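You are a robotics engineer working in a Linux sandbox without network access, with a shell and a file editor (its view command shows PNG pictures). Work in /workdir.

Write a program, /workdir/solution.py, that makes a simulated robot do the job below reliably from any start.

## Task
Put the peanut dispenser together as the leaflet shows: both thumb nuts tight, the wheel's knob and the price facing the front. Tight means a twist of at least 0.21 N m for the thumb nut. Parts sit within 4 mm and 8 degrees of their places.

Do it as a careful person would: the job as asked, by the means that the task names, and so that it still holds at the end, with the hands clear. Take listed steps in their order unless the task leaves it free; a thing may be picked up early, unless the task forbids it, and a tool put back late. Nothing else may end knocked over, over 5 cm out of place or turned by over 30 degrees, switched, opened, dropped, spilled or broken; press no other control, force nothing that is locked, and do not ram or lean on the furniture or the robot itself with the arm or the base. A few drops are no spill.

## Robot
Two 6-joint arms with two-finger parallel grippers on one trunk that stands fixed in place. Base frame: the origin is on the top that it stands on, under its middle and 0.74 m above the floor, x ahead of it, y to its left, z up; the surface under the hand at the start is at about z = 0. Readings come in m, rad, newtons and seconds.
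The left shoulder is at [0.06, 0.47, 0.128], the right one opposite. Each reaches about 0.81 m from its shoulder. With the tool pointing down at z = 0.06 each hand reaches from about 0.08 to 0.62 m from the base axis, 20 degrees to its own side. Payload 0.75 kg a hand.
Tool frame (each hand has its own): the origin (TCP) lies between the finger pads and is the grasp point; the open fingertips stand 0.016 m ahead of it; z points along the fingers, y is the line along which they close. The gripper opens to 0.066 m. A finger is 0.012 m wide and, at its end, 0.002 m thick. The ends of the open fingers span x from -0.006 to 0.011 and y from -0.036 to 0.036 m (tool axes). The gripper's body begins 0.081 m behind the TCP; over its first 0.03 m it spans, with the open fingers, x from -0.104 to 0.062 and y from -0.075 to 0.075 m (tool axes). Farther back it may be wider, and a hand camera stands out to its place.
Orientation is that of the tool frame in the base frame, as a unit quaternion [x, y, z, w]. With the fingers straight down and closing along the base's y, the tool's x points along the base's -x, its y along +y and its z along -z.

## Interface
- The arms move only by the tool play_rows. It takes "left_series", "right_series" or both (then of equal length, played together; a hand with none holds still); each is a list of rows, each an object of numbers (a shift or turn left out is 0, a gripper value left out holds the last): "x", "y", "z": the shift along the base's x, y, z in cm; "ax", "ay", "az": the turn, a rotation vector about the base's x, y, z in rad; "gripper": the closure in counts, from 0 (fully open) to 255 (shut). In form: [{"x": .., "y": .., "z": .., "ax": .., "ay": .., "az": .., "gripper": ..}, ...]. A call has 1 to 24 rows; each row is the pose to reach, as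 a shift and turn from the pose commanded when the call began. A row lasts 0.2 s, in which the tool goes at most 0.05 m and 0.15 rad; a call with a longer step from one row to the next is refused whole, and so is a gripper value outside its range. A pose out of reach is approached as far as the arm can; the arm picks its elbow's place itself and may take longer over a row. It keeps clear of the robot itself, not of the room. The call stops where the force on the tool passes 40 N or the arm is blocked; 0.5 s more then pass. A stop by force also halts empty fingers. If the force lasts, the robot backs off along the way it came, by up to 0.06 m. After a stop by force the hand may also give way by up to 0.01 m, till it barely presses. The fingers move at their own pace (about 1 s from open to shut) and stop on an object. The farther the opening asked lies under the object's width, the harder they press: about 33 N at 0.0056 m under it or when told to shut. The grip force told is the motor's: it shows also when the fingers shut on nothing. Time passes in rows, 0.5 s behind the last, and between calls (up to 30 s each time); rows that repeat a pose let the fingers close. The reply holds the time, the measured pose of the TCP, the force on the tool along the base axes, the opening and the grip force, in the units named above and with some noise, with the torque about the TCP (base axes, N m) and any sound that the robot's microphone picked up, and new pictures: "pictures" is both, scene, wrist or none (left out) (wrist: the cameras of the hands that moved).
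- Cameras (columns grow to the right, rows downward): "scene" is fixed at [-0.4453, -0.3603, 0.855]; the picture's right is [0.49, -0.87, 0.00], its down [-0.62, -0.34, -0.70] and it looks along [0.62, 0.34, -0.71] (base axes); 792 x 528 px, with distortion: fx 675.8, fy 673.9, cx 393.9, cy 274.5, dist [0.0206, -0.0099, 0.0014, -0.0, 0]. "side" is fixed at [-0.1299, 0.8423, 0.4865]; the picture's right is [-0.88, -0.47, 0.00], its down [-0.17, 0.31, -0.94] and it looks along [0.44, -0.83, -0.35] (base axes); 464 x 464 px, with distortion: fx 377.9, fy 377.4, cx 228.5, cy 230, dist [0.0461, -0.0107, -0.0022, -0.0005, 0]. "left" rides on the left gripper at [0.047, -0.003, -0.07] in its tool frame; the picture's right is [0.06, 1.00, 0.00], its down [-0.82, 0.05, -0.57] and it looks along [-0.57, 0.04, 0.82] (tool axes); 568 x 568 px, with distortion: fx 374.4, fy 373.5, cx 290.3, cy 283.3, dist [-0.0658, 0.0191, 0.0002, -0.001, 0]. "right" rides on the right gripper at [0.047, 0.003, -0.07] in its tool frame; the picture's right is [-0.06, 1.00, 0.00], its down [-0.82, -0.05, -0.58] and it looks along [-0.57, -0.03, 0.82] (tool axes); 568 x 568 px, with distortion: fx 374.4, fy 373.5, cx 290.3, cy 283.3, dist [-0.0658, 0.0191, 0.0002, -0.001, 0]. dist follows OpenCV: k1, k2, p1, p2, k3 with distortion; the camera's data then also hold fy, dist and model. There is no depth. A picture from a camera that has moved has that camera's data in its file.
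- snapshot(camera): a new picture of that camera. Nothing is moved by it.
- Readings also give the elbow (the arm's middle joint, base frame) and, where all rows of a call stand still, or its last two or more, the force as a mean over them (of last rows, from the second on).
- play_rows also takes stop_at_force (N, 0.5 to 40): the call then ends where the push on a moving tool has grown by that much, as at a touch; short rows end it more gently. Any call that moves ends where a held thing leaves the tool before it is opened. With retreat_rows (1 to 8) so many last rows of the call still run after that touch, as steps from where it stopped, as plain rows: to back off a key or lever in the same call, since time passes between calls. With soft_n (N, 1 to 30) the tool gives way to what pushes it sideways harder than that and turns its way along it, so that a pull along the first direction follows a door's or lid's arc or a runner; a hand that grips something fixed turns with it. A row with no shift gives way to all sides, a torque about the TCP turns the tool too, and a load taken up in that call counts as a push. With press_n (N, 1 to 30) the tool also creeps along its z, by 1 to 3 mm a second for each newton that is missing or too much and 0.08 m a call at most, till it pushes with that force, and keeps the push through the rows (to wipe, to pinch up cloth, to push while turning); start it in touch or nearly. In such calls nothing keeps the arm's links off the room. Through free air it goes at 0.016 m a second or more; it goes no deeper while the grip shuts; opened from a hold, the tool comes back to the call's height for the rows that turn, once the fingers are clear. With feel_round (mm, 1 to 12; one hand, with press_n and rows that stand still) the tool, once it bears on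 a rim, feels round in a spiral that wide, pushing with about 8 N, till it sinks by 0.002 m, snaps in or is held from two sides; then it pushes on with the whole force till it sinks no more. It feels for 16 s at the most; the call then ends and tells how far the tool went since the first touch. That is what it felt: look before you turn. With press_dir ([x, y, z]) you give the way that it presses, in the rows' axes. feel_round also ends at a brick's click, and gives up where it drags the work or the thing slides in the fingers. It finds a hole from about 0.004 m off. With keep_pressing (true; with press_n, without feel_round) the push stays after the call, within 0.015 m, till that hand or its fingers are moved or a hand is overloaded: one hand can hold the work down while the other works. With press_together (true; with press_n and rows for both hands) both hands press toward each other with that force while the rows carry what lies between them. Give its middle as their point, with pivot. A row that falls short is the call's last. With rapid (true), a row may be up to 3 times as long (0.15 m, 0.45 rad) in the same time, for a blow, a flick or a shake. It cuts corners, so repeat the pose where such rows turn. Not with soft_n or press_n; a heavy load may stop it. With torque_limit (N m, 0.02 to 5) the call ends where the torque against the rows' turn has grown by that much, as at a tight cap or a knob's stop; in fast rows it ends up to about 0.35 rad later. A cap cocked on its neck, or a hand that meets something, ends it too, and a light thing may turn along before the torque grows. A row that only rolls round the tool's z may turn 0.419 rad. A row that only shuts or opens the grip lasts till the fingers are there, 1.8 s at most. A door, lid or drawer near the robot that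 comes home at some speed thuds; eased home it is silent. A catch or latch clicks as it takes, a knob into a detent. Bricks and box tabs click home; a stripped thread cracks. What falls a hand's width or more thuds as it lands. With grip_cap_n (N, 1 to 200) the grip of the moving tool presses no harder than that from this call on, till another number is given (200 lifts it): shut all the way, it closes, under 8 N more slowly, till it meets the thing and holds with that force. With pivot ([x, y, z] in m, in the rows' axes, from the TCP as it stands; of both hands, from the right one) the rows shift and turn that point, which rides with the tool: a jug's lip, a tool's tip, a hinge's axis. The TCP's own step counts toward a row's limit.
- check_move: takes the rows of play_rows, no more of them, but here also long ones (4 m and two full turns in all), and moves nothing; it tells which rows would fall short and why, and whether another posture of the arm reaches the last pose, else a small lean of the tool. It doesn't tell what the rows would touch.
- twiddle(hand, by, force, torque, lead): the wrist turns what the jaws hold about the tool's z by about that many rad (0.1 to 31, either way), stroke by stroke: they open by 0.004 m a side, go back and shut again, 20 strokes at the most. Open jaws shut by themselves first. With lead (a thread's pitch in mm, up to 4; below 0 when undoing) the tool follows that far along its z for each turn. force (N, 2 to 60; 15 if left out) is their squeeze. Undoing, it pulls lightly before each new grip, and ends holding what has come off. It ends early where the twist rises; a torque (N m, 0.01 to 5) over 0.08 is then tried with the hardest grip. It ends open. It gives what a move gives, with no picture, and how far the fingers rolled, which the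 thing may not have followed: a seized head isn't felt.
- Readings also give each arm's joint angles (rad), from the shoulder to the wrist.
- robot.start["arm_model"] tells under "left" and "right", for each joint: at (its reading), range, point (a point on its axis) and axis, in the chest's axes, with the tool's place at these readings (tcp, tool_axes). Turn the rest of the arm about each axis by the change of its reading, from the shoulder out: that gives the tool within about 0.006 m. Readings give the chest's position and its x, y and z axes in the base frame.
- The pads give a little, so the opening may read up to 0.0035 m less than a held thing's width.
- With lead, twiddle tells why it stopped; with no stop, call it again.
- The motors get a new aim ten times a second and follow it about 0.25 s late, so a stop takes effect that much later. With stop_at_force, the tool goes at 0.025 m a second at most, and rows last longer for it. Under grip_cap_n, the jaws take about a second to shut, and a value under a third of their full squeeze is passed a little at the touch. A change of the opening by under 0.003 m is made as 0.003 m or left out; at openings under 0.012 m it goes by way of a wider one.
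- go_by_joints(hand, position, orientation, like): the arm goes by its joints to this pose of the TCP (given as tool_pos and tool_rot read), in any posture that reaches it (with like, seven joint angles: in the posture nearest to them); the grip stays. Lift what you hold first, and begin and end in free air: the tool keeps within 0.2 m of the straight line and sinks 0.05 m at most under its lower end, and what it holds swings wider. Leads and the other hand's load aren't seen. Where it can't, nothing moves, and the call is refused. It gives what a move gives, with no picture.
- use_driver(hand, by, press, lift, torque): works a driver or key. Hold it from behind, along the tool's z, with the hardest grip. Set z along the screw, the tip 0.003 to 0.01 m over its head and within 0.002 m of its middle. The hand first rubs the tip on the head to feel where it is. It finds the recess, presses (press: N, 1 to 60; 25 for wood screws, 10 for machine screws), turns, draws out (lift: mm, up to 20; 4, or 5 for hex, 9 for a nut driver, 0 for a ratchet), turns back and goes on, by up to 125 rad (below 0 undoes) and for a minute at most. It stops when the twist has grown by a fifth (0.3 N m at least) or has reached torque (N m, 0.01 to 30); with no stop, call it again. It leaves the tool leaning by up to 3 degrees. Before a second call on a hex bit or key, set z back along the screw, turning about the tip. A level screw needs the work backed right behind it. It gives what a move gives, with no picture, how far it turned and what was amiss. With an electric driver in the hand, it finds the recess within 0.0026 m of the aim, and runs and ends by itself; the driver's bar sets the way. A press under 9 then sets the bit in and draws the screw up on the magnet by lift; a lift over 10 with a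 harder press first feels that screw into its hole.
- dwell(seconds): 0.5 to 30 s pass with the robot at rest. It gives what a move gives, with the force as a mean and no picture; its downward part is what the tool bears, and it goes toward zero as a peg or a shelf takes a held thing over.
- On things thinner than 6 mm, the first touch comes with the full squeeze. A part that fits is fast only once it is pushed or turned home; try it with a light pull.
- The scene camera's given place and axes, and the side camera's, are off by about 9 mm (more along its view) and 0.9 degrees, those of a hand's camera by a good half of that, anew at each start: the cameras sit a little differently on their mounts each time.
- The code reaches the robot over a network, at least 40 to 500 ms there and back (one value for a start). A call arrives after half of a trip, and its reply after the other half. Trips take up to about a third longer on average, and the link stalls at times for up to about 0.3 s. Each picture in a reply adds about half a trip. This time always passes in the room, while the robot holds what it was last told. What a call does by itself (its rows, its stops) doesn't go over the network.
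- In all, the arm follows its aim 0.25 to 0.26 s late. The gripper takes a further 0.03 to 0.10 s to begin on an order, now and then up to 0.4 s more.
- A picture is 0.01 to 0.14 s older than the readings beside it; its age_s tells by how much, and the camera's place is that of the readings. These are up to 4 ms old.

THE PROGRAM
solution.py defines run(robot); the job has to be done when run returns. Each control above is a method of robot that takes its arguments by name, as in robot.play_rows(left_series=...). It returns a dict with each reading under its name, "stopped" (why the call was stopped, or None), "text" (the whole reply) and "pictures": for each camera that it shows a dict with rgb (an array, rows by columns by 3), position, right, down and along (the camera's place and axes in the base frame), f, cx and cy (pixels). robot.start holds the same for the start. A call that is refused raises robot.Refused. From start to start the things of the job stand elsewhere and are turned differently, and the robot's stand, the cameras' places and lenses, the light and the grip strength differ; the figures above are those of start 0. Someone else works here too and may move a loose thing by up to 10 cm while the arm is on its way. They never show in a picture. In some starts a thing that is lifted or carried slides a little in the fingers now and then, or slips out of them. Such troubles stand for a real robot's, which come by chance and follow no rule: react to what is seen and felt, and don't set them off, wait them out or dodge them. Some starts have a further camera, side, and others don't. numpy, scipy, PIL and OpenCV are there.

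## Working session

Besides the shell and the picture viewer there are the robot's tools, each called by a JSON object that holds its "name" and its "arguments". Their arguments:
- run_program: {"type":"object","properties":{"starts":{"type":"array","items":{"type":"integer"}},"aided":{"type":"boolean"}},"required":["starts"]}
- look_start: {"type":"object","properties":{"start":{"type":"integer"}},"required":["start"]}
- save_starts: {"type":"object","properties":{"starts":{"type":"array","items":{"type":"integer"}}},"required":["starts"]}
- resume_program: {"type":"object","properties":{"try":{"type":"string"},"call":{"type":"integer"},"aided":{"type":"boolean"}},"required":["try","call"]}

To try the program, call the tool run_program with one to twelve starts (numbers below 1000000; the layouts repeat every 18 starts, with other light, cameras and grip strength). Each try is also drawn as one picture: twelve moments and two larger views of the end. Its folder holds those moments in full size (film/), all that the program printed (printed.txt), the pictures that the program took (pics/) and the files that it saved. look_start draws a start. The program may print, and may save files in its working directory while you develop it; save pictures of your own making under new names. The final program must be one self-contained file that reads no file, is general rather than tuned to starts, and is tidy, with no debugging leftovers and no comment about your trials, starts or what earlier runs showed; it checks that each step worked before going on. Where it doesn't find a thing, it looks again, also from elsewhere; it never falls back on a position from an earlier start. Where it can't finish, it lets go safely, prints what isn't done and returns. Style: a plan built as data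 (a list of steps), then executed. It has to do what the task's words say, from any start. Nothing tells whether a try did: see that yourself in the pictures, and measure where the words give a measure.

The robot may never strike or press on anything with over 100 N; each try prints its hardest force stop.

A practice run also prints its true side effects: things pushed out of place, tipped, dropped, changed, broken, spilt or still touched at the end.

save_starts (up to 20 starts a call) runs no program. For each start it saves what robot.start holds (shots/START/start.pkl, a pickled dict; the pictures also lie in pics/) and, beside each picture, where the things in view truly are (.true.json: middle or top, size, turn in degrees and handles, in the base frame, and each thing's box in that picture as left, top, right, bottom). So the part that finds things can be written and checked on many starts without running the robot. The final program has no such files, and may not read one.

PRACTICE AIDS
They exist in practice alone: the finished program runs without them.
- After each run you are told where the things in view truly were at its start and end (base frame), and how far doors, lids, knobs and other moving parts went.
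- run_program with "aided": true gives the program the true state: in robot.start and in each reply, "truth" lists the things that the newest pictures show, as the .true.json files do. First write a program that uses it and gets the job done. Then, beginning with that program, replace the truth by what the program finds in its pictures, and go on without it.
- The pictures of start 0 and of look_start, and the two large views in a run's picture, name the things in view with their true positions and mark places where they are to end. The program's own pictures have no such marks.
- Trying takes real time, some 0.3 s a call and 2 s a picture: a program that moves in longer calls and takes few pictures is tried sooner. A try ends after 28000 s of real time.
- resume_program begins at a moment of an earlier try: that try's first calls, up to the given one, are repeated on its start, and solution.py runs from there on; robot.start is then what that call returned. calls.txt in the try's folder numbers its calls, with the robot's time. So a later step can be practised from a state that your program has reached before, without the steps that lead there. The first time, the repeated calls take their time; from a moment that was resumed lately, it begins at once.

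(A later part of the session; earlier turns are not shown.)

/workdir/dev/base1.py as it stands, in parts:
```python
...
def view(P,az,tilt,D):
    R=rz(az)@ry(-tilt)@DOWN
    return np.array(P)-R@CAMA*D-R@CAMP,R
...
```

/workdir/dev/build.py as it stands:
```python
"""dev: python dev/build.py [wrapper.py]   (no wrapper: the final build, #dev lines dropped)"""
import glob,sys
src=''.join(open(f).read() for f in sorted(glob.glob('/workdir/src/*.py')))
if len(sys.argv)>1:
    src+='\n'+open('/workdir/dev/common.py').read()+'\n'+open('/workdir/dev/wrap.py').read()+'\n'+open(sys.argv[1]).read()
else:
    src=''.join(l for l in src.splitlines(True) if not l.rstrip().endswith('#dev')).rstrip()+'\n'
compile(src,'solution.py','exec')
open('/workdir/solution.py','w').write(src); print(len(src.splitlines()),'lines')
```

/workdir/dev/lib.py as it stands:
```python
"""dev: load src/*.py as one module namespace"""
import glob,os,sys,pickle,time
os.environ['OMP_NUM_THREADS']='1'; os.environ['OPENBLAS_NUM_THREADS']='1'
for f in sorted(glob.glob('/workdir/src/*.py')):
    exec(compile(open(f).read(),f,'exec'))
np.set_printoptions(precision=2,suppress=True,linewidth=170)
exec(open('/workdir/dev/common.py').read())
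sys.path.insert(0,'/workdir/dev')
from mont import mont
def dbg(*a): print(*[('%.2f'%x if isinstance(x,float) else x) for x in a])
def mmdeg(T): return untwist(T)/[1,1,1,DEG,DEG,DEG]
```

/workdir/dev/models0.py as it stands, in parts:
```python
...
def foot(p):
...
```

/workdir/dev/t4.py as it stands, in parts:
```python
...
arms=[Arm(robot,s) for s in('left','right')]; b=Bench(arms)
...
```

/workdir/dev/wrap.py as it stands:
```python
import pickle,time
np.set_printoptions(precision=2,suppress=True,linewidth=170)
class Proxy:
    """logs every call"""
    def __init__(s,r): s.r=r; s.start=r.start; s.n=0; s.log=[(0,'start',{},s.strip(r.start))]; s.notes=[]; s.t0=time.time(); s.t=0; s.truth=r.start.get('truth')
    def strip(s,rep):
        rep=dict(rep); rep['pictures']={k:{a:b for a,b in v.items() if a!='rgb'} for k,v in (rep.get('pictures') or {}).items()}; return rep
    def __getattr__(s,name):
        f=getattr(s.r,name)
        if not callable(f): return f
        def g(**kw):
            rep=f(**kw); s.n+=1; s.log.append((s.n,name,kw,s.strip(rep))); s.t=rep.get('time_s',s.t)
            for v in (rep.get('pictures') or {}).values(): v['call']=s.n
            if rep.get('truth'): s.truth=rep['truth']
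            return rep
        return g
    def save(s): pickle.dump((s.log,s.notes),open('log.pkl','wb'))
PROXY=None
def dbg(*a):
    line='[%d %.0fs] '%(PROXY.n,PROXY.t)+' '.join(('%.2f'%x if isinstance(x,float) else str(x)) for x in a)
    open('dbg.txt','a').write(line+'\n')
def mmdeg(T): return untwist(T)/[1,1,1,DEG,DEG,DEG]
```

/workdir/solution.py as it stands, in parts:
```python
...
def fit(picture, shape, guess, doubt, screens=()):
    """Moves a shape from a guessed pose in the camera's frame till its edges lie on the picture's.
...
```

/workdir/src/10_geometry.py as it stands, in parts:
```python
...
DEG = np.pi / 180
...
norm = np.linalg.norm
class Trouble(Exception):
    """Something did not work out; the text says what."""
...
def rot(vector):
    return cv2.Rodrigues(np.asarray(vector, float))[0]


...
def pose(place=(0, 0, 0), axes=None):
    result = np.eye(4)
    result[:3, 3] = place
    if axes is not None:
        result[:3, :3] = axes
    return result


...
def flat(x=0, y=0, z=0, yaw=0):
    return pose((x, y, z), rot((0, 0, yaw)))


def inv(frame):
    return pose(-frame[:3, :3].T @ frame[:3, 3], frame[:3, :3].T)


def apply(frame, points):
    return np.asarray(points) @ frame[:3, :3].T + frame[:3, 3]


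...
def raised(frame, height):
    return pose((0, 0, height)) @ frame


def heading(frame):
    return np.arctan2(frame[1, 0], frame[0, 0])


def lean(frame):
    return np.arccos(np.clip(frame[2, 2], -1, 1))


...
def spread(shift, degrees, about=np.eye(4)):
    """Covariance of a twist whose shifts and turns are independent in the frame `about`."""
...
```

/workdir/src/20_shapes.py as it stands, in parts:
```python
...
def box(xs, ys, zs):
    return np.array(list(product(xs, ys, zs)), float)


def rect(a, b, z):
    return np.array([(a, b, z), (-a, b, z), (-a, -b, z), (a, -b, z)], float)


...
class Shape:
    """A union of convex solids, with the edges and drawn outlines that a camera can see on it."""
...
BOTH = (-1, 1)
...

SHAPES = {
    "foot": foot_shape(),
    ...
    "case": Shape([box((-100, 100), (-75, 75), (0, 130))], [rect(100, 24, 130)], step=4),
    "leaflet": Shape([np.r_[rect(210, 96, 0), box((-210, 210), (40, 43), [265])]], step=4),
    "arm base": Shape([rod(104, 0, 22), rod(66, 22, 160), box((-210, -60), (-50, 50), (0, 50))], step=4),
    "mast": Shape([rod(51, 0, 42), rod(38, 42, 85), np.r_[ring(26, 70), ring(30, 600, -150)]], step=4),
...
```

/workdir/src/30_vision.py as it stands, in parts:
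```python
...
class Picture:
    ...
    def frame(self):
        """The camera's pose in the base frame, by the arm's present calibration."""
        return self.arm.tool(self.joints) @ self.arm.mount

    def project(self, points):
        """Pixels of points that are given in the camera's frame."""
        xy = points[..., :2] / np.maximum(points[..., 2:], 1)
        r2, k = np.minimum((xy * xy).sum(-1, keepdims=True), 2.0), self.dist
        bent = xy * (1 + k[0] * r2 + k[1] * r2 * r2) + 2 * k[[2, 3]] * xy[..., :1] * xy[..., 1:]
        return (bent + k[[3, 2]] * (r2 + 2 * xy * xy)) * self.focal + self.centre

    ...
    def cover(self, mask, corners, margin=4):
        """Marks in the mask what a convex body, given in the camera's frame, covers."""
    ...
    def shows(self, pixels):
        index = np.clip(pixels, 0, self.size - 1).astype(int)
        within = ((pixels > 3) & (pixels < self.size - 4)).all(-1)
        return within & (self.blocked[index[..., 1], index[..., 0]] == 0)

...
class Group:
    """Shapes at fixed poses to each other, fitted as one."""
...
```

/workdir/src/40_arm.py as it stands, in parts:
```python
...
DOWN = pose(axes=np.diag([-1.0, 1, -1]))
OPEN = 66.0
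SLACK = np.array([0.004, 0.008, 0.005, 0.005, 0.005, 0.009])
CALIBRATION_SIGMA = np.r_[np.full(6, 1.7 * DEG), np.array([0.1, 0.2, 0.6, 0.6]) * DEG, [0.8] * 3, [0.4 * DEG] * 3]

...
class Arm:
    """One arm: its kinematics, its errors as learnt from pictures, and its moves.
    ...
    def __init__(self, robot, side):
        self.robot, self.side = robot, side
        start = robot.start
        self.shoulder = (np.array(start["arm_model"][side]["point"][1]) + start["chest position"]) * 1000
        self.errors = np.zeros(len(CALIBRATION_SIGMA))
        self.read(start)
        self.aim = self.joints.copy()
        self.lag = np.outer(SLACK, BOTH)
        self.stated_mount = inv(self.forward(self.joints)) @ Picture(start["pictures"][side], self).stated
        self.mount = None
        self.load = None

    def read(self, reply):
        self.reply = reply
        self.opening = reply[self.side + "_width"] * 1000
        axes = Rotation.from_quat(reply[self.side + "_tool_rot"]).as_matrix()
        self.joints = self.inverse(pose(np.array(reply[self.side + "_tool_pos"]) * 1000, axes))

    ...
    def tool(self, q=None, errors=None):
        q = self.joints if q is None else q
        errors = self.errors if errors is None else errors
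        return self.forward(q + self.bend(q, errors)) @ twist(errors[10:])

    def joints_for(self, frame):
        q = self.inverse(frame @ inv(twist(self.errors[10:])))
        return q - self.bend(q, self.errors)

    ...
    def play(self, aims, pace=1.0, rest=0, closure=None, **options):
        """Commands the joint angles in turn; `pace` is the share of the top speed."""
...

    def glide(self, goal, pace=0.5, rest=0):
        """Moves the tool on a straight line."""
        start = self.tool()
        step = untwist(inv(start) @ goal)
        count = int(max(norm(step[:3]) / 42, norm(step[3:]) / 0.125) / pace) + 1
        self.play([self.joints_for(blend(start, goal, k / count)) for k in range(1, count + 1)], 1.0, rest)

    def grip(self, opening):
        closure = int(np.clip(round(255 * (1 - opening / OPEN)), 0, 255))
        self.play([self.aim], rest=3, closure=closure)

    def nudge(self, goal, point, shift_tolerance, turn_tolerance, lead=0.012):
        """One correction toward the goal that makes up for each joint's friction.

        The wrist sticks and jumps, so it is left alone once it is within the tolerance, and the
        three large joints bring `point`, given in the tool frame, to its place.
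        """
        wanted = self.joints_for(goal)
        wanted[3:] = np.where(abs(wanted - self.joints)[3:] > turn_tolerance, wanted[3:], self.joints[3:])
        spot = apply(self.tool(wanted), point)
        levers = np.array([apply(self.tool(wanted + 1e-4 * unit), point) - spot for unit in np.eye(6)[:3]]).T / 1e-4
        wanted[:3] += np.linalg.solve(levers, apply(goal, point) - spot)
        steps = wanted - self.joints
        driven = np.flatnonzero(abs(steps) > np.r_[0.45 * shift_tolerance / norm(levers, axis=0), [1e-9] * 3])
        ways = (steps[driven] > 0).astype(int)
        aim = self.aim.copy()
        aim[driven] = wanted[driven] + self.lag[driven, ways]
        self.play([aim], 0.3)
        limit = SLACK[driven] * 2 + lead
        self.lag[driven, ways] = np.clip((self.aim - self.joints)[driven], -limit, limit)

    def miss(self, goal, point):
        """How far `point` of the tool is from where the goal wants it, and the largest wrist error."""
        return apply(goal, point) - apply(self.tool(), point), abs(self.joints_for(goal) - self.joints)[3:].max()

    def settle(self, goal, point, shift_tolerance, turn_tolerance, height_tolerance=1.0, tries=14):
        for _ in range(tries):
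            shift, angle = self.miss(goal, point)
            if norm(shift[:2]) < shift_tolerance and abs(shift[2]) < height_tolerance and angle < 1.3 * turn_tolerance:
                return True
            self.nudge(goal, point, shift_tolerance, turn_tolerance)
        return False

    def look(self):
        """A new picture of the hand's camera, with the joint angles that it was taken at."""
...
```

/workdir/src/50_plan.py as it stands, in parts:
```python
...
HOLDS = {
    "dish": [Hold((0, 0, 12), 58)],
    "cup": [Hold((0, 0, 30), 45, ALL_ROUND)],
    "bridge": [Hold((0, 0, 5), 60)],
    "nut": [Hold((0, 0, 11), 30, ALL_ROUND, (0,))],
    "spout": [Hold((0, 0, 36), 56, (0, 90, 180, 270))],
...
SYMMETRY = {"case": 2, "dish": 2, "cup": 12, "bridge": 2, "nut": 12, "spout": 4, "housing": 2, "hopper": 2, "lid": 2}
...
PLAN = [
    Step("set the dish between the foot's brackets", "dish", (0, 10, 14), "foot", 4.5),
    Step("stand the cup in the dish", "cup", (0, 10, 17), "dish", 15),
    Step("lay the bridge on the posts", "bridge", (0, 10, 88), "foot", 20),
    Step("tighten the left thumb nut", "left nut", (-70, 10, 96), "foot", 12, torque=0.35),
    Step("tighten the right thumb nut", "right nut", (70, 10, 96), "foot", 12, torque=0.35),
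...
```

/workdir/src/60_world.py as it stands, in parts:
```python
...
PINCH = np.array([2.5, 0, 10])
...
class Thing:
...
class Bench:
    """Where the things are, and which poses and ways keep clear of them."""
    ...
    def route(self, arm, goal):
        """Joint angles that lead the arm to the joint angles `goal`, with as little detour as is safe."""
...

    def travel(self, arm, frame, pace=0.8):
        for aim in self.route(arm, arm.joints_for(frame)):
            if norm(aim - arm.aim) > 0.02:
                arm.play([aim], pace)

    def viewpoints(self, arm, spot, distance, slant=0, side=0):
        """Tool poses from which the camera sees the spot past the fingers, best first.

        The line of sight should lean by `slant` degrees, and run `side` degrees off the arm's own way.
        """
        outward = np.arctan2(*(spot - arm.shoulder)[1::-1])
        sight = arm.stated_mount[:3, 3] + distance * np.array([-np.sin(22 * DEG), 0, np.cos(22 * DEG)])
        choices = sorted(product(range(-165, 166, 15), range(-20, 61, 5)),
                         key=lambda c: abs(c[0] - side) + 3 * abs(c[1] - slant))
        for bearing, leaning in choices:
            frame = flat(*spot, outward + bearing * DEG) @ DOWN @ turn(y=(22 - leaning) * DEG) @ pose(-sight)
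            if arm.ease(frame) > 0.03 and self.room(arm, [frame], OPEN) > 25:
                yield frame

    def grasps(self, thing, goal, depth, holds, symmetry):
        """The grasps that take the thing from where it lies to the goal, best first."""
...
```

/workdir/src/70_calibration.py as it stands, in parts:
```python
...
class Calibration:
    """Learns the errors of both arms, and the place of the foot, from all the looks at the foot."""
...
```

View /workdir/v/a.jpg

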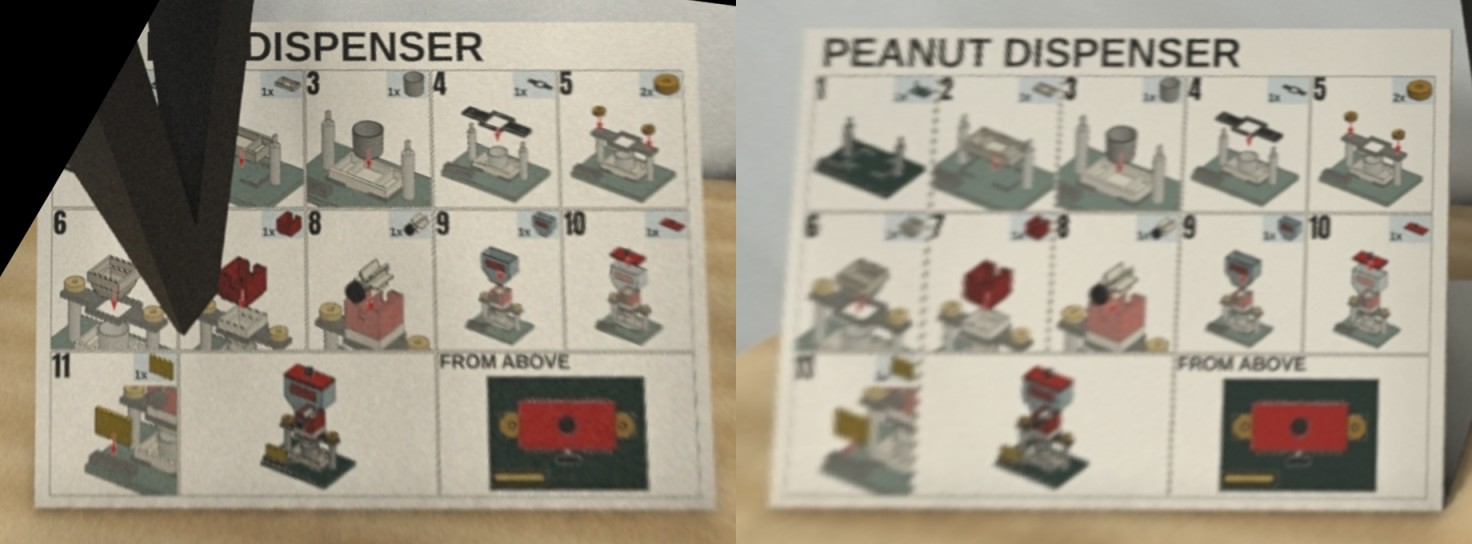

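```bash
cd /workdir && cat > src/65_finder.py <<'E'
# ---------------------------------------------------------------- finding things

# How each kind shows from above: as patches of colour, each a box in the thing's own frame.
PATCHES = {
    "foot": [("green", box((-100, 100), (-70, 70), (0, 14)))],
    "board": [("brown", box((-100, 100), (-62, 62), (0, 6)))],
    "bridge": [("black", box((-85, 85), (-17, 17), (0, 8)))],
    "plate": [("yellow", box((-30, 30), (-4, 4), (0, 36)))],
    "case": [("brown", box((-100, 100), (-24, 24), (0, 131)))],
    "leaflet": [("not wood", box((-210, 210), (-92, 92), (0, 10))), ("dark", box((75, 175), (-85, -57), (0, 45)))],
    "lid": [("red or dark", box((-61, 61), (-29, 29), (7, 11)))],
    "housing": [("red or dark", box((-28, 28), (-28, 28), (0, 48)))],
    "dish": [("pale", box((-50, 50), (-29, 29), (0, 18)))],
    "spout": [("pale", box((-28, 28), (-28, 28), (10, 42)))],
    "hopper": [("not wood", box((-60, 60), (-28, 28), (40, 90)))],
    "wheel": [("not wood", box((-17, 17), (-48, 24), (10, 24))), ("black", box((-13, 13), (-50, -37), (10, 24)))],
    "cup": [("not wood", box((-20, 20), (-20, 20), (0, 40)))],
    "nut": [("yellow", box((-13, 13), (-13, 13), (0, 15)))],
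}
LOOKALIKE_TURN = {"foot": 180, "board": 180, "housing": 90}
RESTING_HEIGHT = {"bridge": 18, "plate": 9}
CELL = 4
GRID = np.stack(np.meshgrid(np.arange(-100, 800, CELL), np.arange(-700, 700, CELL), [0.0]), -1)[:, :, 0]


def colours(picture):
    """Masks of the colours that things have, judged against the wood of the table."""
    red, light, blue = np.log(cv2.GaussianBlur(picture.rgb, (0, 0), 1) + np.float32(4)).transpose(2, 0, 1)
    red, blue = red - light, blue - light
    wood = (abs(red - blue - 0.5) < 0.27) & (light > 4.5) & (picture.blocked == 0)
    red, blue, light = (value - np.median(value[wood]) if wood.any() else value for value in (red, blue, light))
    yellow = blue + 0.9 * red < -0.22
    wood = (blue - red < 0.12) & (light > -0.6) & ~yellow
    return {"wood": wood, "not wood": ~wood, "yellow": yellow, "dark": light < -0.7,
            "green": (red < -0.27) & (light < -0.3),
            "brown": (light < -0.5) & (red > -0.2) | (red - blue > 0.3),
            "black": (light < -0.7) & (abs(red + 0.1) < 0.17),
            "red or dark": (red > 0.55) | (light < -0.8) & (red > -0.2),
            "pale": (blue - red > 0.12) & (red > -0.27) & (light > -1)}


def chart(colour, height, pictures, known):
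    """A map from above of where the pictures show the colour at this height: 1 if all do, 0 if none does."""
    hits, seen = 0.027, 0.05
    for picture in pictures:
        to_camera, covered = inv(picture.frame), picture.blocked.copy()
        for thing in known:
            for solid in thing.shape.solids:
                picture.cover(covered, apply(to_camera @ thing.frame, solid))
        local = apply(to_camera, GRID + (0, 0, height))
        pixels = picture.project(local).astype(np.float32)
        weight = cv2.remap(1 - covered, pixels, None, cv2.INTER_NEAREST) * (400 / norm(local, axis=2)) ** 2
        picture.masks = picture.masks or colours(picture)
        hits = hits + weight * cv2.remap(picture.masks[colour].view(np.uint8), pixels, None, cv2.INTER_NEAREST)
        seen = seen + weight
    return ((hits / seen) ** 2).astype(np.float32)


def pattern(corners):
    """A filter that answers to a patch with these corners and a clear rim round it."""
    half = int(abs(corners[:, :2]).max() / CELL) + 5
    patch = np.zeros((2 * half + 1, 2 * half + 1), np.uint8)
    cv2.fillConvexPoly(patch, cv2.convexHull(((corners[:, :2] / CELL + half) * 16).astype(np.int32)), 1, shift=4)
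    rim = cv2.dilate(patch, np.ones((7, 7), np.uint8)) - patch
    return (patch / patch.sum() - rim / rim.sum()).astype(np.float32)


def candidates(kind, rest, pictures, known, count=4):
    """Places on the table where the kind's patches match best, when it lies in the pose `rest`."""
    period = 2 * np.pi / SYMMETRY.get(kind, 1) if lean(rest) < 0.1 else 2 * np.pi
    angles = np.arange(0, period, min(0.2, 18 / norm(SHAPES[kind].high - SHAPES[kind].low)))
    scores = 0
    for colour, corners in PATCHES[kind]:
        seen = chart(colour, apply(rest, corners)[:, 2].max() - 1, pictures, known)
        scores += np.array([cv2.filter2D(seen, -1, pattern(apply(flat(yaw=angle) @ rest, corners)))
                            for angle in angles]) / len(PATCHES[kind])
    wood = cv2.erode((chart("wood", 0, pictures, []) > 0.6).view(np.uint8), np.ones((5, 5), np.uint8))
    table = cv2.fillConvexPoly(np.zeros_like(wood), cv2.convexHull(cv2.findNonZero(wood)), 1) if wood.any() else 0
    best = scores.max(0) * np.where(table, 1, 0.7)
    for _ in range(count):
        row, column = np.unravel_index(best.argmax(), best.shape)
        yield float(best[row, column]), flat(*GRID[row, column], angles[scores[:, row, column].argmax()])
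        best[norm(GRID - GRID[row, column], axis=2) < 35] = -1


def sight(picture, shape, frame, doubt, known=()):
    """Fits a shape near a pose in the base frame; the result is in the base frame too."""
    camera = picture.frame
    screens = [(thing.shape, inv(camera) @ thing.frame) for thing in known if norm((thing.frame - frame)[:2, 3]) < 350]
    found = fit(picture, shape, inv(camera) @ frame, doubt, screens)
    found.frame = camera @ found.frame
    return found


def best_views(pictures, shape, frame):
    """The pictures that show most of the shape at this pose, best first."""
    def worth(picture):
        local = apply(inv(picture.frame) @ frame, shape.cloud)
        return picture.shows(picture.project(local)).mean() ** 2 * 400 / norm(local.mean(0))
    return sorted((picture for picture in pictures if worth(picture) > 0.15), key=worth, reverse=True)


def search(kind, pictures, known, rest=None, shift=(4, 4, 1.5), degrees=(0.5, 0.5, 5)):
    """The best place for a thing of this kind, with how well its colour and its edges speak for it."""
    rest = flat(z=RESTING_HEIGHT.get(kind, 0)) if rest is None else rest
    shape, doubt, top, place = SHAPES[kind], spread(shift, degrees, inv(rest)), 0, None
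    for match, guess in candidates(kind, rest, pictures, known):
        views = best_views(pictures, shape, guess @ rest)[:3]
        for angle in {0, LOOKALIKE_TURN.get(kind, 0)} if views and match > max(0.15, top - 0.35) else ():
            fits = [sight(view, shape, guess @ flat(yaw=angle * DEG) @ rest, doubt, known) for view in views]
            score = (match + 2 * np.mean([f.score for f in fits])) / 3
            dbg("   candidate", kind, match, guess[:2, 3], [round(f.score, 2) for f in fits])  #dev
            if score > top:
                middle = min(fits, key=lambda f: sum(norm((f.frame - g.frame)[:3, 3]) for g in fits) - f.score)
                level = middle.frame @ inv(rest)
                top, place = score, flat(*level[:2, 3], 0, heading(level)) @ rest
    return top, place


E
python - <<'E'
s=open('src/20_shapes.py').read()
s=s.replace('''    "leaflet": Shape([np.r_[rect(210, 96, 0), box((-210, 210), (40, 43), [265])]], step=4),''','''    "leaflet": leaflet_shape(),''').replace('''SHAPES = {''','''def leaflet_shape():
    panel = apply(pose((125, -96.5, 0), rot((60 * DEG, 0, 0))), rect(50, 35, 0) + (0, 51, 0))
    return Shape([np.r_[rect(210, 96, 0), box((-210, 210), (57, 60), [265])]], [panel], step=4)


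SHAPES = {''')
open('src/20_shapes.py','w').write(s)
E
sed -i 's/search(.foot.,\[p\],\[\],spread((8,8,15),(3,3,4)))/search("foot",[p],[],None,(8,8,15),(3,3,4))/' dev/t7.py
(python dev/t7.py 0,1,3 > /tmp/a & python dev/t7.py 5,7,9 > /tmp/b; wait; cat /tmp/a /tmp/b); python dev/t7.py 9 -v | grep -E "case|leaf|hopp|hous"
```

```text
0 foot [-0.67 -0.65  0.    0.    0.    0.04] 12 2.9s
boar 0.66 2mm -1d | brid 0.60 2mm -0d | plat 0.83 2mm -180d | case 0.64 1mm 0d | leaf 0.52 2mm -0d | lid 0.86 1mm 0d | hous 0.67 1mm 0d | dish 0.75 1mm -0d | spou 0.76 1mm 0d | hopp 0.61 2mm 0d | whee 0.60 5mm -1d | cup 0.62 1mm 14d | nut 0.76 2mm 15d | nut 0.71 1mm -3d 0.7s
1 foot [0.98 4.29 0.   0.   0.   0.19] 10 2.1s
boar 0.67 3mm -0d | brid 0.66 3mm 0d | plat 0.81 6mm -180d | case 0.66 3mm -0d | leaf 0.56 0mm 0d | lid 0.88 1mm -1d | hous 0.71 3mm 0d | dish 0.78 4mm 0d | spou 0.72 3mm -0d | hopp 0.72 4mm 0d | whee 0.69 3mm 0d | cup 0.62 5mm 6d | nut 0.78 5mm -4d | nut 0.74 5mm -6d 0.6s
3 foot [ 0.64 -3.86  0.    0.    0.    0.29] 11 2.1s
boar 0.68 5mm 0d | brid 0.64 5mm 0d | plat 0.86 3mm -0d | case 0.68 2mm 0d | leaf 0.55 7mm 1d | lid 0.85 2mm 0d | hous 0.71 2mm 0d | dish 0.78 5mm 0d | spou 0.72 3mm 0d | hopp 0.63 3mm -0d | whee 0.71 4mm -0d | cup 0.63 5mm 15d | nut 0.77 4mm -13d | nut 0.77 5mm -14d 0.7s
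5 foot [ 1.04  0.87  0.    0.    0.   -0.01] 10 1.9s
boar 0.71 1mm 0d | brid 0.69 1mm 0d | plat 0.79 4mm 0d | case 0.74 2mm -0d | leaf 0.60 1mm -1d | lid 0.88 2mm 0d | hous 0.70 2mm 0d | dish 0.80 2mm -0d | spou 0.70 2mm 1d | hopp 0.69 2mm -0d | whee 0.74 2mm -1d | cup 0.68 4mm 2d | nut 0.81 1mm 3d | nut 0.80 0mm 4d 0.6s
7 foot [ 1.33 -0.7   0.    0.    0.   -0.34] 11 2.3s
boar 0.72 1mm 0d | brid 0.65 1mm 0d | plat 0.79 2mm 0d | case 0.66 3mm -0d | leaf 0.50 5mm -0d | lid 0.86 2mm -0d | hous 0.68 3mm 0d | dish 0.80 2mm -0d | spou 0.72 2mm 0d | hopp 0.65 2mm -1d | whee 0.64 3mm -1d | cup 0.64 2mm 15d | nut 0.81 1mm -13d | nut 0.79 1mm -9d 0.6s
9 foot [-3.9   0.98  0.    0.    0.    0.77] 11 2.1s
boar 0.67 5mm 0d | brid 0.65 5mm 1d | plat 0.74 9mm 180d | case 0.67 8mm 1d | leaf 0.56 8mm 1d | lid 0.78 5mm -1d | hous 0.69 5mm 1d | dish 0.80 2mm 1d | spou 0.74 5mm 0d | hopp 0.64 6mm 1d | whee 0.69 6mm 1d | cup 0.66 0mm -3d | nut 0.77 3mm 3d | nut 0.76 2mm 14d 0.6s
   candidate case 0.62 [ 608. -356.] [0.75, 0.68, 0.65]
   candidate case 0.47 [ 608. -320.] [0.34, 0.37, 0.33]
   candidate case 0.47 [ 604. -392.] [0.38, 0.39, 0.37]
   candidate case 0.38 [172. 612.] [0.22]
   candidate leaflet 0.44 [648. 256.] [0.64, 0.64, 0.6]
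   candidate leaflet 0.35 [620. 280.] [0.23, 0.23, 0.24]
   candidate leaflet 0.33 [680. 240.] [0.47, 0.4, 0.36]
   candidate leaflet 0.30 [664. 288.] [0.5, 0.52, 0.46]
   candidate housing 0.67 [476. -12.] [0.6, 0.59, 0.58]
   candidate housing 0.67 [476. -12.] [0.7, 0.71, 0.68]
   candidate hopper 0.55 [ 464. -304.] [0.74, 0.67, 0.64]
   candidate hopper 0.42 [-72.  92.] [0.16, 0.28]
   candidate hopper 0.40 [ 208. -648.] [0.11, 0.15]
   candidate hopper 0.39 [-68. 328.] [0.19, 0.16]
boar 0.67 5mm 0d | brid 0.65 6mm 1d | plat 0.75 9mm 180d | case 0.67 8mm 1d | leaf 0.56 8mm 1d | lid 0.79 5mm -1d | hous 0.69 5mm 1d | dish 0.80 2mm 1d | spou 0.74 5mm 0d | hopp 0.64 6mm 1d | whee 0.69 6mm 1d | cup 0.66 0mm -2d | nut 0.77 2mm 14d | nut 0.76 3mm 8d 0.6s
```

```bash
cd /workdir && python - <<'E'
s=open('src/40_arm.py').read()
s=s.replace('''        self.lag = np.outer(SLACK, BOTH)
''','''        self.bias, self.slack = np.zeros(6), SLACK.copy()
''')
s=s.replace('''OPEN = 66.0
''','''OPEN = 66.0
PARKED = np.array([0, -0.5, 1.75, 0, 1.8, 0])
''')
a=s.index('    def glide('); b=s.index('    def grip(')
s=s[:a]+s[b:]
s=s.replace('''    def nudge(self, goal, point, shift_tolerance, turn_tolerance, lead=0.012):''','''    def nudge(self, goal, point, shift_tolerance, turn_tolerance):''')
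a=s.index('        driven = np.flatnonzero('); b=s.index('    def miss(')
s=s[:a]+'''        ways = np.sign(steps) * (abs(steps) > np.r_[0.45 * shift_tolerance / norm(levers, axis=0), [1e-9] * 3])
        self.play([np.where(ways, wanted + self.bias + ways * self.slack, self.aim)], 0.4)
        self.learn_friction(ways)

    def learn_friction(self, ways):
        """Notes how far each joint that was driven one way or the other stayed behind its aim."""
        surprise = (self.aim - self.joints - self.bias - ways * self.slack) * abs(ways)
        slack = np.clip(self.slack + 0.4 * ways * surprise, 0.3 * SLACK, 3 * SLACK)
        self.bias = np.clip(self.bias + surprise - ways * (slack - self.slack), -0.03, 0.03)
        self.slack = slack

'''+s[b:]
s=s.replace('''            shift, angle = self.miss(goal, point)
''','''            shift, angle = self.miss(goal, point)
            dbg("      settle", shift, (self.joints_for(goal) - self.joints) * 1000, self.bias * 1000, self.slack * 1000)  #dev
''')
open('src/40_arm.py','w').write(s)

s=open('src/60_world.py').read()
a=s.index('    def travel('); b=s.index('    def viewpoints(')
s=s[:a]+'''    def travel(self, arm, goal):
        """Takes the arm to the joint angles, after the other one has got out of the way."""
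        for other in self.arms:
            if other is not arm and abs(other.aim - PARKED).max() > 0.05:
                self.go(other, PARKED)
        self.go(arm, goal)

    def go(self, arm, goal):
        before = arm.joints
        for aim in self.route(arm, goal):
            if norm(aim - before) > 1e-3:
                arm.play([aim], 0.5 if arm.load else 0.8)
                arm.learn_friction(np.sign(aim - before) * (abs(aim - before) > 5 * SLACK))
                before = aim

'''+s[b:]
s=s.replace("                yield frame\n","                yield arm.joints_for(frame)\n").replace('"""Tool poses from which','"""Joint angles at which')
open('src/60_world.py','w').write(s)
s=open('src/20_shapes.py').read()
s=s.replace('''    "arm base":''','''    "unseen": Shape([box((-100, 800), (-700, 700), (-200, 270))], step=100),
    "arm base":''')
open('src/20_shapes.py','w').write(s)
E
cat > src/80_job.py <<'E'
# ---------------------------------------------------------------- the job

OVERVIEWS = {"left": [(110, 210), (290, 210), (460, 210), (290, 0)],
             "right": [(110, 0), (290, 0), (460, -20), (440, -220), (110, -210), (320, -420)]}
FURTHER_OVERVIEWS = {"left": [(250, 400), (460, 0), (110, 0)], "right": [(290, -210), (110, -420), (480, -440)]}
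FOOT_VIEWS = [(25, -75), (45, 0), (25, 75), (0, 165), (5, 0)]
INVENTORY = ["board", "bridge", "plate", "case", "leaflet", "lid", "housing", "dish", "spout", "hopper", "wheel",
             "cup", "nut", "nut"]
ON_THE_TABLE = spread((3, 3, 1.5), (0.5, 0.5, 3))
IN_THE_FINGERS = spread((1.5, 0.4, 1.5), (0.6, 3, 0.6), pose(PINCH))


class Job:
    def __init__(self, robot):
        self.robot = robot
        self.arms = [Arm(robot, side) for side in ("left", "right")]
        self.bench = Bench(self.arms)
        self.foot = None
        self.loose = []
        self.built = {}

    def others(self, *things):
        return [thing for thing in self.bench.things if thing not in things and thing.kind != "unseen"]

    # Getting to know the bench

    def view(self, arm, spot, distance, slant=0, side=0):
        """A list with a picture of the spot, or an empty one if the arm cannot get a view of it."""
        for joints in self.bench.viewpoints(arm, np.array(spot, float), distance, slant, side):
            self.bench.travel(arm, joints)
            return [picture for picture in [arm.look()] if picture]
        return []

    def overviews(self, spots):
        return [picture for arm in self.arms for x, y in spots[arm.side] for picture in self.view(arm, (x, y, 0), 440)]

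    def find_foot(self, pictures):
        """Starts the calibration from the overviews, in which each arm is still some degrees off."""
        calibration = None
        for arm in self.arms:
            own = [picture for picture in pictures if picture.arm is arm]
            for picture in sorted(own, key=lambda p: -(colours(p)["green"] & (p.blocked == 0)).sum()):
                score, frame = search("foot", [picture], [], None, (8, 8, 15), (3, 3, 4))
                if score > 0.5:
                    calibration = calibration or Calibration(self.arms, Thing("foot", frame))
                    seen = sight(picture, SHAPES["foot"], frame, spread((8, 8, 15), (3, 3, 4)))
                    if calibration.add(picture, inv(picture.frame) @ seen.frame):
                        break
            else:
                return None
            for other in best_views(own, SHAPES["foot"], calibration.foot.frame):
                if other is not picture:
                    calibration.add(other)
        return calibration

    def locate(self, kind, pictures):
        """Adds a thing of this kind to the bench if the pictures show one."""
        known = [thing for thing in self.others() if thing.kind != "board" or kind not in RESTING_HEIGHT]
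        score, frame = search(kind, pictures, known)
        dbg("found", kind, score, None if frame is None else np.r_[frame[:2, 3], heading(frame) / DEG])  #dev
        if score < 0.45:
            return None
        self.bench.things.append(Thing(kind, frame))
        return self.bench.things[-1]

    def survey(self):
        """Calibrates the arms on the foot and finds everything on the table."""
        unseen = Thing("unseen", pose())
        self.bench.things.append(unseen)
        for arm in self.arms:
            arm.play([np.r_[arm.joints[0], PARKED[1:]], PARKED], 0.8, closure=0)
        pictures = self.overviews(OVERVIEWS)
        calibration = self.find_foot(pictures)
        if calibration is None:
            pictures += self.overviews(FURTHER_OVERVIEWS)
            calibration = self.find_foot(pictures)
        if calibration is None:
            raise Trouble("the dispenser's foot is not to be seen")
        self.foot = self.built["foot"] = calibration.foot
        self.bench.things.append(self.foot)
        leaflet = self.locate("leaflet", pictures)
        if leaflet:
            unseen.frame = flat(z=-150)
        for arm in self.arms[::-1]:
            for slant, side in FOOT_VIEWS:
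                for picture in self.view(arm, self.foot.frame[:3, 3] + (0, 0, 20), 250, slant, side):
                    calibration.add(picture)
        dbg("foot", self.foot.frame[:2, 3], heading(self.foot.frame) / DEG, "errors", calibration.state)  #dev
        if leaflet:
            self.bench.things.remove(leaflet)
        missing = [kind for kind in INVENTORY if not self.locate(kind, pictures)]
        if missing:
            pictures += self.overviews(FURTHER_OVERVIEWS)
            missing = [kind for kind in missing if not self.locate(kind, pictures)]
        self.bench.things.remove(unseen)
        self.loose = [thing for thing in self.bench.things if thing.kind in HOLDS]
        for plate in (thing for thing in self.loose if thing.kind == "plate"):
            self.face_price_forward(plate, pictures)

    @staticmethod
    def face_price_forward(plate, pictures):
        """Turns the plate's model so that its -y face is the printed one."""
        contrast = {-1: [], 1: []}
        for picture, side in product(pictures, BOTH):
            to_camera = inv(picture.frame) @ plate.frame
            eye = inv(to_camera)[:3, 3]
            pixels = picture.project(apply(to_camera, box(np.arange(-22, 23), [3 * side], np.arange(14, 36))))
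            if side * eye[1] > 0.3 * norm(eye) and picture.shows(pixels).all():
                greens = picture.rgb[(*pixels.round().astype(int).T[::-1], 1)]
                contrast[side].append(np.percentile(greens, 8) / np.percentile(greens, 80))
        dbg("plate", contrast)  #dev
        front, back = (np.median(contrast[side] or 0.75) for side in BOTH)
        if back < front:
            plate.frame = plate.frame @ flat(yaw=np.pi)

    # Taking a part

    def seat(self, step):
        """Where the step's part belongs, given where its host stands."""
        host_seat = next((flat(*other.seat) for other in PLAN if other.name == step.host), pose())
        return self.built[step.host].frame @ inv(host_seat) @ flat(*step.seat)

    def choose(self, step):
        options = [(grasp, thing) for thing in self.loose if thing.kind == step.kind
                   for grasp in self.bench.grasps(thing, self.seat(step), step.depth, HOLDS[step.kind],
                                                  SYMMETRY.get(step.kind, 1))[:1]]
        if not options:
            raise Trouble(f"no arm can take the {step.kind} to its place")
        return min(options, key=lambda option: option[0].cost)

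    def take(self, thing, grasp):
        arm = grasp.arm
        self.bench.travel(arm, arm.joints_for(raised(thing.frame @ grasp.grip, 65)))
        picture = arm.look()
        seen = sight(picture, thing.shape, thing.frame, ON_THE_TABLE, self.others(thing))
        note("take", picture, [(thing.kind, seen.frame)], seen.score, mmdeg(inv(thing.frame) @ seen.frame))  #dev
        if seen.score < 0.5:
            raise Trouble(f"the {thing.kind} is not where it was")
        thing.frame = seen.frame
        goal = thing.frame @ grasp.grip
        above = thing.top - apply(goal, PINCH)[2] + 12
        if grasp.opening < OPEN:
            arm.grip(grasp.opening)
        arm.settle(raised(goal, above), PINCH, 1.0, 0.012, 3)
        for height in np.linspace(above, 0, 2 + int(above / 12))[1:-1]:
            arm.nudge(raised(goal, height), PINCH, 0.8, 0.012)
        arm.settle(goal, PINCH, 0.6, 0.008, 0.7)
        held = inv(arm.tool()) @ thing.frame
        arm.grip(0)
        dbg("gripped", arm.opening, arm.reply[arm.side + "_grip_force"], mmdeg(held @ grasp.grip))  #dev
        if abs(arm.opening + 1.5 - grasp.hold.width) > 4:
            raise Trouble(f"the fingers missed the {thing.kind}")
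        level = inv(grasp.grip)
        arm.load = Thing(thing.kind, pose((held[:3, 3] - level[:3, 3]) * (1, 0, 1)) @ level)
        self.bench.things.remove(thing)
        self.loose.remove(thing)
        for height in (12, 45):
            arm.nudge(raised(goal, height), PINCH, 1.0, 0.012)

    # Putting it in

    def aim(self, arm, step, grasp):
        """Looks at the held part and its host. Gives the tool pose that would seat the part."""
        picture, load = arm.look(), arm.load
        to_tool = inv(arm.tool())
        doubt = spread((1.5, 0.4, 1.5), (0.6, 3, 0.6), inv(load.frame) @ pose(PINCH))
        held = sight(picture, load.shape, arm.tool() @ load.frame, doubt)
        if held.score > 0.5:
            change = mmdeg(pose(-PINCH) @ to_tool @ held.frame @ inv(load.frame) @ pose(PINCH))  #dev
            dbg("in hand", change, np.sqrt(np.diag(held.doubt)) / [1, 1, 1, DEG, DEG, DEG])  #dev
            load.frame = to_tool @ held.frame
        carried = Thing(load.kind, arm.tool() @ load.frame)
        host = self.built[step.host]
        group = Group([(thing.shape, inv(host.frame) @ thing.frame) for thing in self.built.values()])
        seen = sight(picture, group, host.frame, spread(1.2, 0.3), [carried])
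        dbg("group", seen.score, seen.count, mmdeg(inv(host.frame) @ seen.frame), np.sqrt(np.diag(seen.doubt))[:3])  #dev
        frame = seen.frame if seen.score > 0.4 else host.frame
        note("aim", picture, [(load.kind, held.frame)] + [(t.kind, frame @ inv(host.frame) @ t.frame) for t in self.built.values()], held.score, held.count, seen.score)  #dev
        goal = frame @ inv(host.frame) @ grasp.goal
        return goal @ inv(load.frame)

    def lower(self, arm, goal, point, start, end):
        """Lowers the part from one height over its seat to another. Tells whether it went freely."""
        friction = arm.bias, arm.slack
        for height in np.linspace(start, end, 2 + int((start - end) / 5))[1:]:
            for _ in range(3):
                arm.nudge(raised(goal, height), point, 0.3, 0.025)
                shift = arm.miss(raised(goal, height), point)[0]
                dbg("      lower", float(height), shift, arm.reply[arm.side + "_contact_force"], arm.bias * 1000)  #dev
                if shift[2] > -1:
                    break
            else:
                arm.bias, arm.slack = friction
                return False
        return True

    def insert(self, step, grasp):
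        arm = grasp.arm
        self.bench.travel(arm, arm.joints_for(raised(grasp.goal @ inv(arm.load.frame), step.depth + 25)))
        goal = self.aim(arm, step, grasp)
        for attempt in range(4):
            point = apply(arm.load.frame, (0, 0, 0))
            arm.settle(raised(goal, step.depth + 5), point, 0.8, 0.008, 1.5)
            goal = self.aim(arm, step, grasp)
            point = apply(arm.load.frame, (0, 0, 0))
            arm.settle(raised(goal, step.depth + 2.5), point, 0.3, 0.008, 0.8)
            if step.torque:
                self.lower(arm, goal, point, step.depth + 2.5, step.depth - 2)
                self.tighten(arm, step)
                break
            if self.lower(arm, goal, point, step.depth + 2.5, 0.5):
                break
            dbg("blocked")  #dev
        else:
            raise Trouble(f"the {step.kind} does not go in")
        arm.grip(grasp.parting)
        thing, arm.load = Thing(step.kind, self.seat(step)), None
        self.bench.things.append(thing)
        self.built[step.name] = thing
        here = arm.tool()
        for height in (10, 25, 65):
            arm.nudge(raised(here, height), PINCH, 1.0, 0.012)
        arm.grip(OPEN)
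        picture = arm.look()
        seen = sight(picture, thing.shape, thing.frame, spread(2, 2), self.others(thing))
        note("placed", picture, [(thing.kind, seen.frame)], seen.score, mmdeg(inv(thing.frame) @ seen.frame))  #dev
        if seen.score > 0.5:
            thing.frame = thing.frame @ flat(*(inv(thing.frame) @ seen.frame)[:2, 3], 0, heading(inv(thing.frame) @ seen.frame))

    def tighten(self, arm, step):
        for _ in range(4):
            arm.read(self.robot.twiddle(hand=arm.side, by=25, force=15, torque=step.torque, lead=1.25))
            arm.aim = arm.joints.copy()
            dbg("twiddle", arm.tool()[:3, 3], [l for l in arm.reply["text"].splitlines() if not l.startswith(("left", "right", "chest"))])  #dev
            if "tight" in arm.reply["text"]:
                return

    def do(self, step):
        grasp, thing = self.choose(step)
        dbg("STEP", step.name, grasp.arm.side, "tilt", float(np.arcsin(grasp.grip[2, 0]) / DEG), grasp.cost)  #dev
        self.take(thing, grasp)
        self.insert(step, grasp)


def run(robot):
    job = Job(robot)
    job.survey()
    for step in PLAN:
        job.do(step)
E
cat >> dev/wrap.py <<'E'
def note(tag,picture,items,*info):
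    dbg(tag,*[i[0] for i in items[:1]],*info)
    PROXY.notes.append((tag,picture.call,picture.arm.side,picture.blocked.astype(bool).copy() if False else None,[(k,inv(picture.frame)@f) for k,f in items],[round(x,2) for x in info if isinstance(x,float)]))
def checkpoint(job,k):
    r=job.robot; job.robot=None
    for a in job.arms: a.robot=None
    reps=[a.reply for a in job.arms]
    for a in job.arms: a.reply=None
    st=dict(arms=[{kk:v for kk,v in a.__dict__.items()} for a in job.arms],things=[(t.kind,t.frame) for t in job.bench.things],loose=[job.bench.things.index(t) for t in job.loose],built={n:job.bench.things.index(t) for n,t in job.built.items()},step=k)
    pickle.dump(st,open('ck%d.pkl'%k,'wb')); job.robot=r
    for a,p in zip(job.arms,reps): a.robot=r; a.reply=p
    dbg('CHECKPOINT',k,'call',r.n,'real %.0fs'%(time.time()-r.t0),'cpu %.0fs'%time.process_time()); r.save()
def restore(job,path):
    st=pickle.load(open(path,'rb'))
    for a,d in zip(job.arms,st['arms']): a.__dict__.update(d); a.robot=job.robot; a.read(job.robot.start) if 'left_width' in job.robot.start else None
    job.bench.things=[Thing(*t) for t in st['things']]; job.loose=[job.bench.things[i] for i in st['loose']]; job.built={n:job.bench.things[i] for n,i in st['built'].items()}; job.foot=job.built['foot']
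    return st['step']
E
cat > dev/w_main.py <<'E'
RESUME=None; LAST=11
def run(robot):
    global PROXY
    robot=PROXY=Proxy(robot)
    try:
        job=Job(robot)
        if RESUME: first=restore(job,RESUME)
        else: job.survey(); first=0
        for k in range(first,LAST):
            checkpoint(job,k); job.do(PLAN[k])
        checkpoint(job,LAST)
        for a in job.arms: job.bench.go(a,PARKED)
    except Exception as e:
        import traceback; dbg(traceback.format_exc()); print('FAILED',repr(e))
    finally: robot.save()
E
sed -i 's/LAST=11/LAST=4/' dev/w_main.py; python dev/build.py dev/w_main.py
```

```text
1395 lines
```

{"name": "run_program", "arguments": {"starts": [2,3]}}

```text
start 2: the program ran to its end; ended at 211 s after 135 calls; force stops 0; side effects: nut dish is still touched; picture: runs/007_start2/film.png
truly, at the start (base frame, m): catch dish middle [0.373, 0.137, 0.009], turned 62.0 degrees; measuring cup middle [0.176, -0.228, 0.02], turned -8.0 degrees; dispenser bridge middle [0.207, 0.197, 0.022], turned -86.0 degrees; price plate middle [0.277, 0.202, 0.03], turned -86.0 degrees; dispenser spout middle [0.495, -0.169, 0.021], turned -108.0 degrees; wheel housing middle [0.159, -0.349, 0.025], turned -160.0 degrees; paddle wheel middle [0.267, -0.267, 0.017], turned -104.0 degrees; clear hopper middle [0.34, -0.401, 0.054], turned 112.0 degrees; hopper lid middle [0.213, -0.526, 0.017], turned -106.0 degrees; thumb nut middle [0.098, -0.009, 0.008], turned -58.0 degrees; thumb nut middle [0.178, -0.093, 0.008], turned 2.0 degrees; peanut case middle [0.555, -0.41, 0.065], turned -95.0 degrees; drying board middle [0.229, 0.198, 0.009], turned -86.0 degrees; dispenser leaflet middle [0.595, 0.152, 0.133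], turned -87.0 degrees; dispenser foot middle [0.28, -0.08, 0.054], turned -90.0 degrees
truly, at the end (base frame, m): catch dish middle [0.29, -0.081, 0.026], turned 90.0 degrees; measuring cup middle [0.176, -0.228, 0.02], turned -8.0 degrees; dispenser bridge middle [0.207, 0.197, 0.022], turned -86.0 degrees; price plate middle [0.277, 0.202, 0.03], turned -86.0 degrees; dispenser spout middle [0.495, -0.169, 0.021], turned -108.0 degrees; wheel housing middle [0.159, -0.349, 0.025], turned -160.0 degrees; paddle wheel middle [0.267, -0.267, 0.017], turned -104.0 degrees; clear hopper middle [0.34, -0.401, 0.054], turned 112.0 degrees; hopper lid middle [0.213, -0.526, 0.017], turned -106.0 degrees; thumb nut middle [0.098, -0.009, 0.008], turned -58.0 degrees; thumb nut middle [0.178, -0.093, 0.008], turned 2.0 degrees; dispenser foot middle [0.28, -0.08, 0.054], turned -90.0 degrees; drying board middle [0.229, 0.198, 0.009], turned -86.0 degrees; dispenser leaflet middle [0.595, 0.152, 0.133], turned -87.0 degrees; peanut case middle [0.555, -0.41, 0.065], turned -95.0 degrees
FAILED Trouble('the dish does not go in')

start 3: the program ran to its end; ended at 125 s after 71 calls; force stops 0; side effects: nut dish is still touched; picture: runs/007_start3/film.png
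truly, at the start (base frame, m): catch dish middle [0.088, 0.106, 0.009], turned -54.0 degrees; measuring cup middle [0.021, -0.231, 0.02], turned -41.0 degrees; dispenser bridge middle [0.27, 0.176, 0.022], turned -83.0 degrees; price plate middle [0.339, 0.185, 0.03], turned -83.0 degrees; dispenser spout middle [0.368, -0.265, 0.021], turned -107.0 degrees; wheel housing middle [0.48, -0.188, 0.025], turned -117.0 degrees; paddle wheel middle [0.266, -0.253, 0.017], turned 43.0 degrees; clear hopper middle [0.393, -0.417, 0.054], turned -89.0 degrees; hopper lid middle [0.228, -0.388, 0.017], turned -59.0 degrees; thumb nut middle [0.111, -0.007, 0.008], turned -45.0 degrees; thumb nut middle [0.113, -0.144, 0.008], turned 13.0 degrees; dispenser leaflet middle [0.528, 0.246, 0.133], turned -77.0 degrees; peanut case middle [0.555, -0.41, 0.065], turned -95.0 degrees; drying board middle [0.292, 0.179, 0.009], turned -83.0 degrees
truly, at the end (base frame, m): catch dish middle [0.088, 0.111, 0.135], turned -54.0 degrees; measuring cup middle [0.021, -0.231, 0.02], turned -41.0 degrees; dispenser bridge middle [0.27, 0.176, 0.022], turned -83.0 degrees; price plate middle [0.339, 0.185, 0.03], turned -83.0 degrees; dispenser spout middle [0.368, -0.265, 0.021], turned -107.0 degrees; wheel housing middle [0.48, -0.188, 0.025], turned -117.0 degrees; paddle wheel middle [0.266, -0.253, 0.017], turned 43.0 degrees; clear hopper middle [0.393, -0.417, 0.054], turned -89.0 degrees; hopper lid middle [0.228, -0.388, 0.017], turned -59.0 degrees; thumb nut middle [0.111, -0.007, 0.008], turned -45.0 degrees; thumb nut middle [0.113, -0.144, 0.008], turned 13.0 degrees; drying board middle [0.292, 0.179, 0.009], turned -83.0 degrees; dispenser foot middle [0.28, -0.08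, 0.054], turned -90.0 degrees; peanut case middle [0.555, -0.41, 0.065], turned -95.0 degrees
FAILED Refused('row 1 steps farther than a row can; nothing moved')
```

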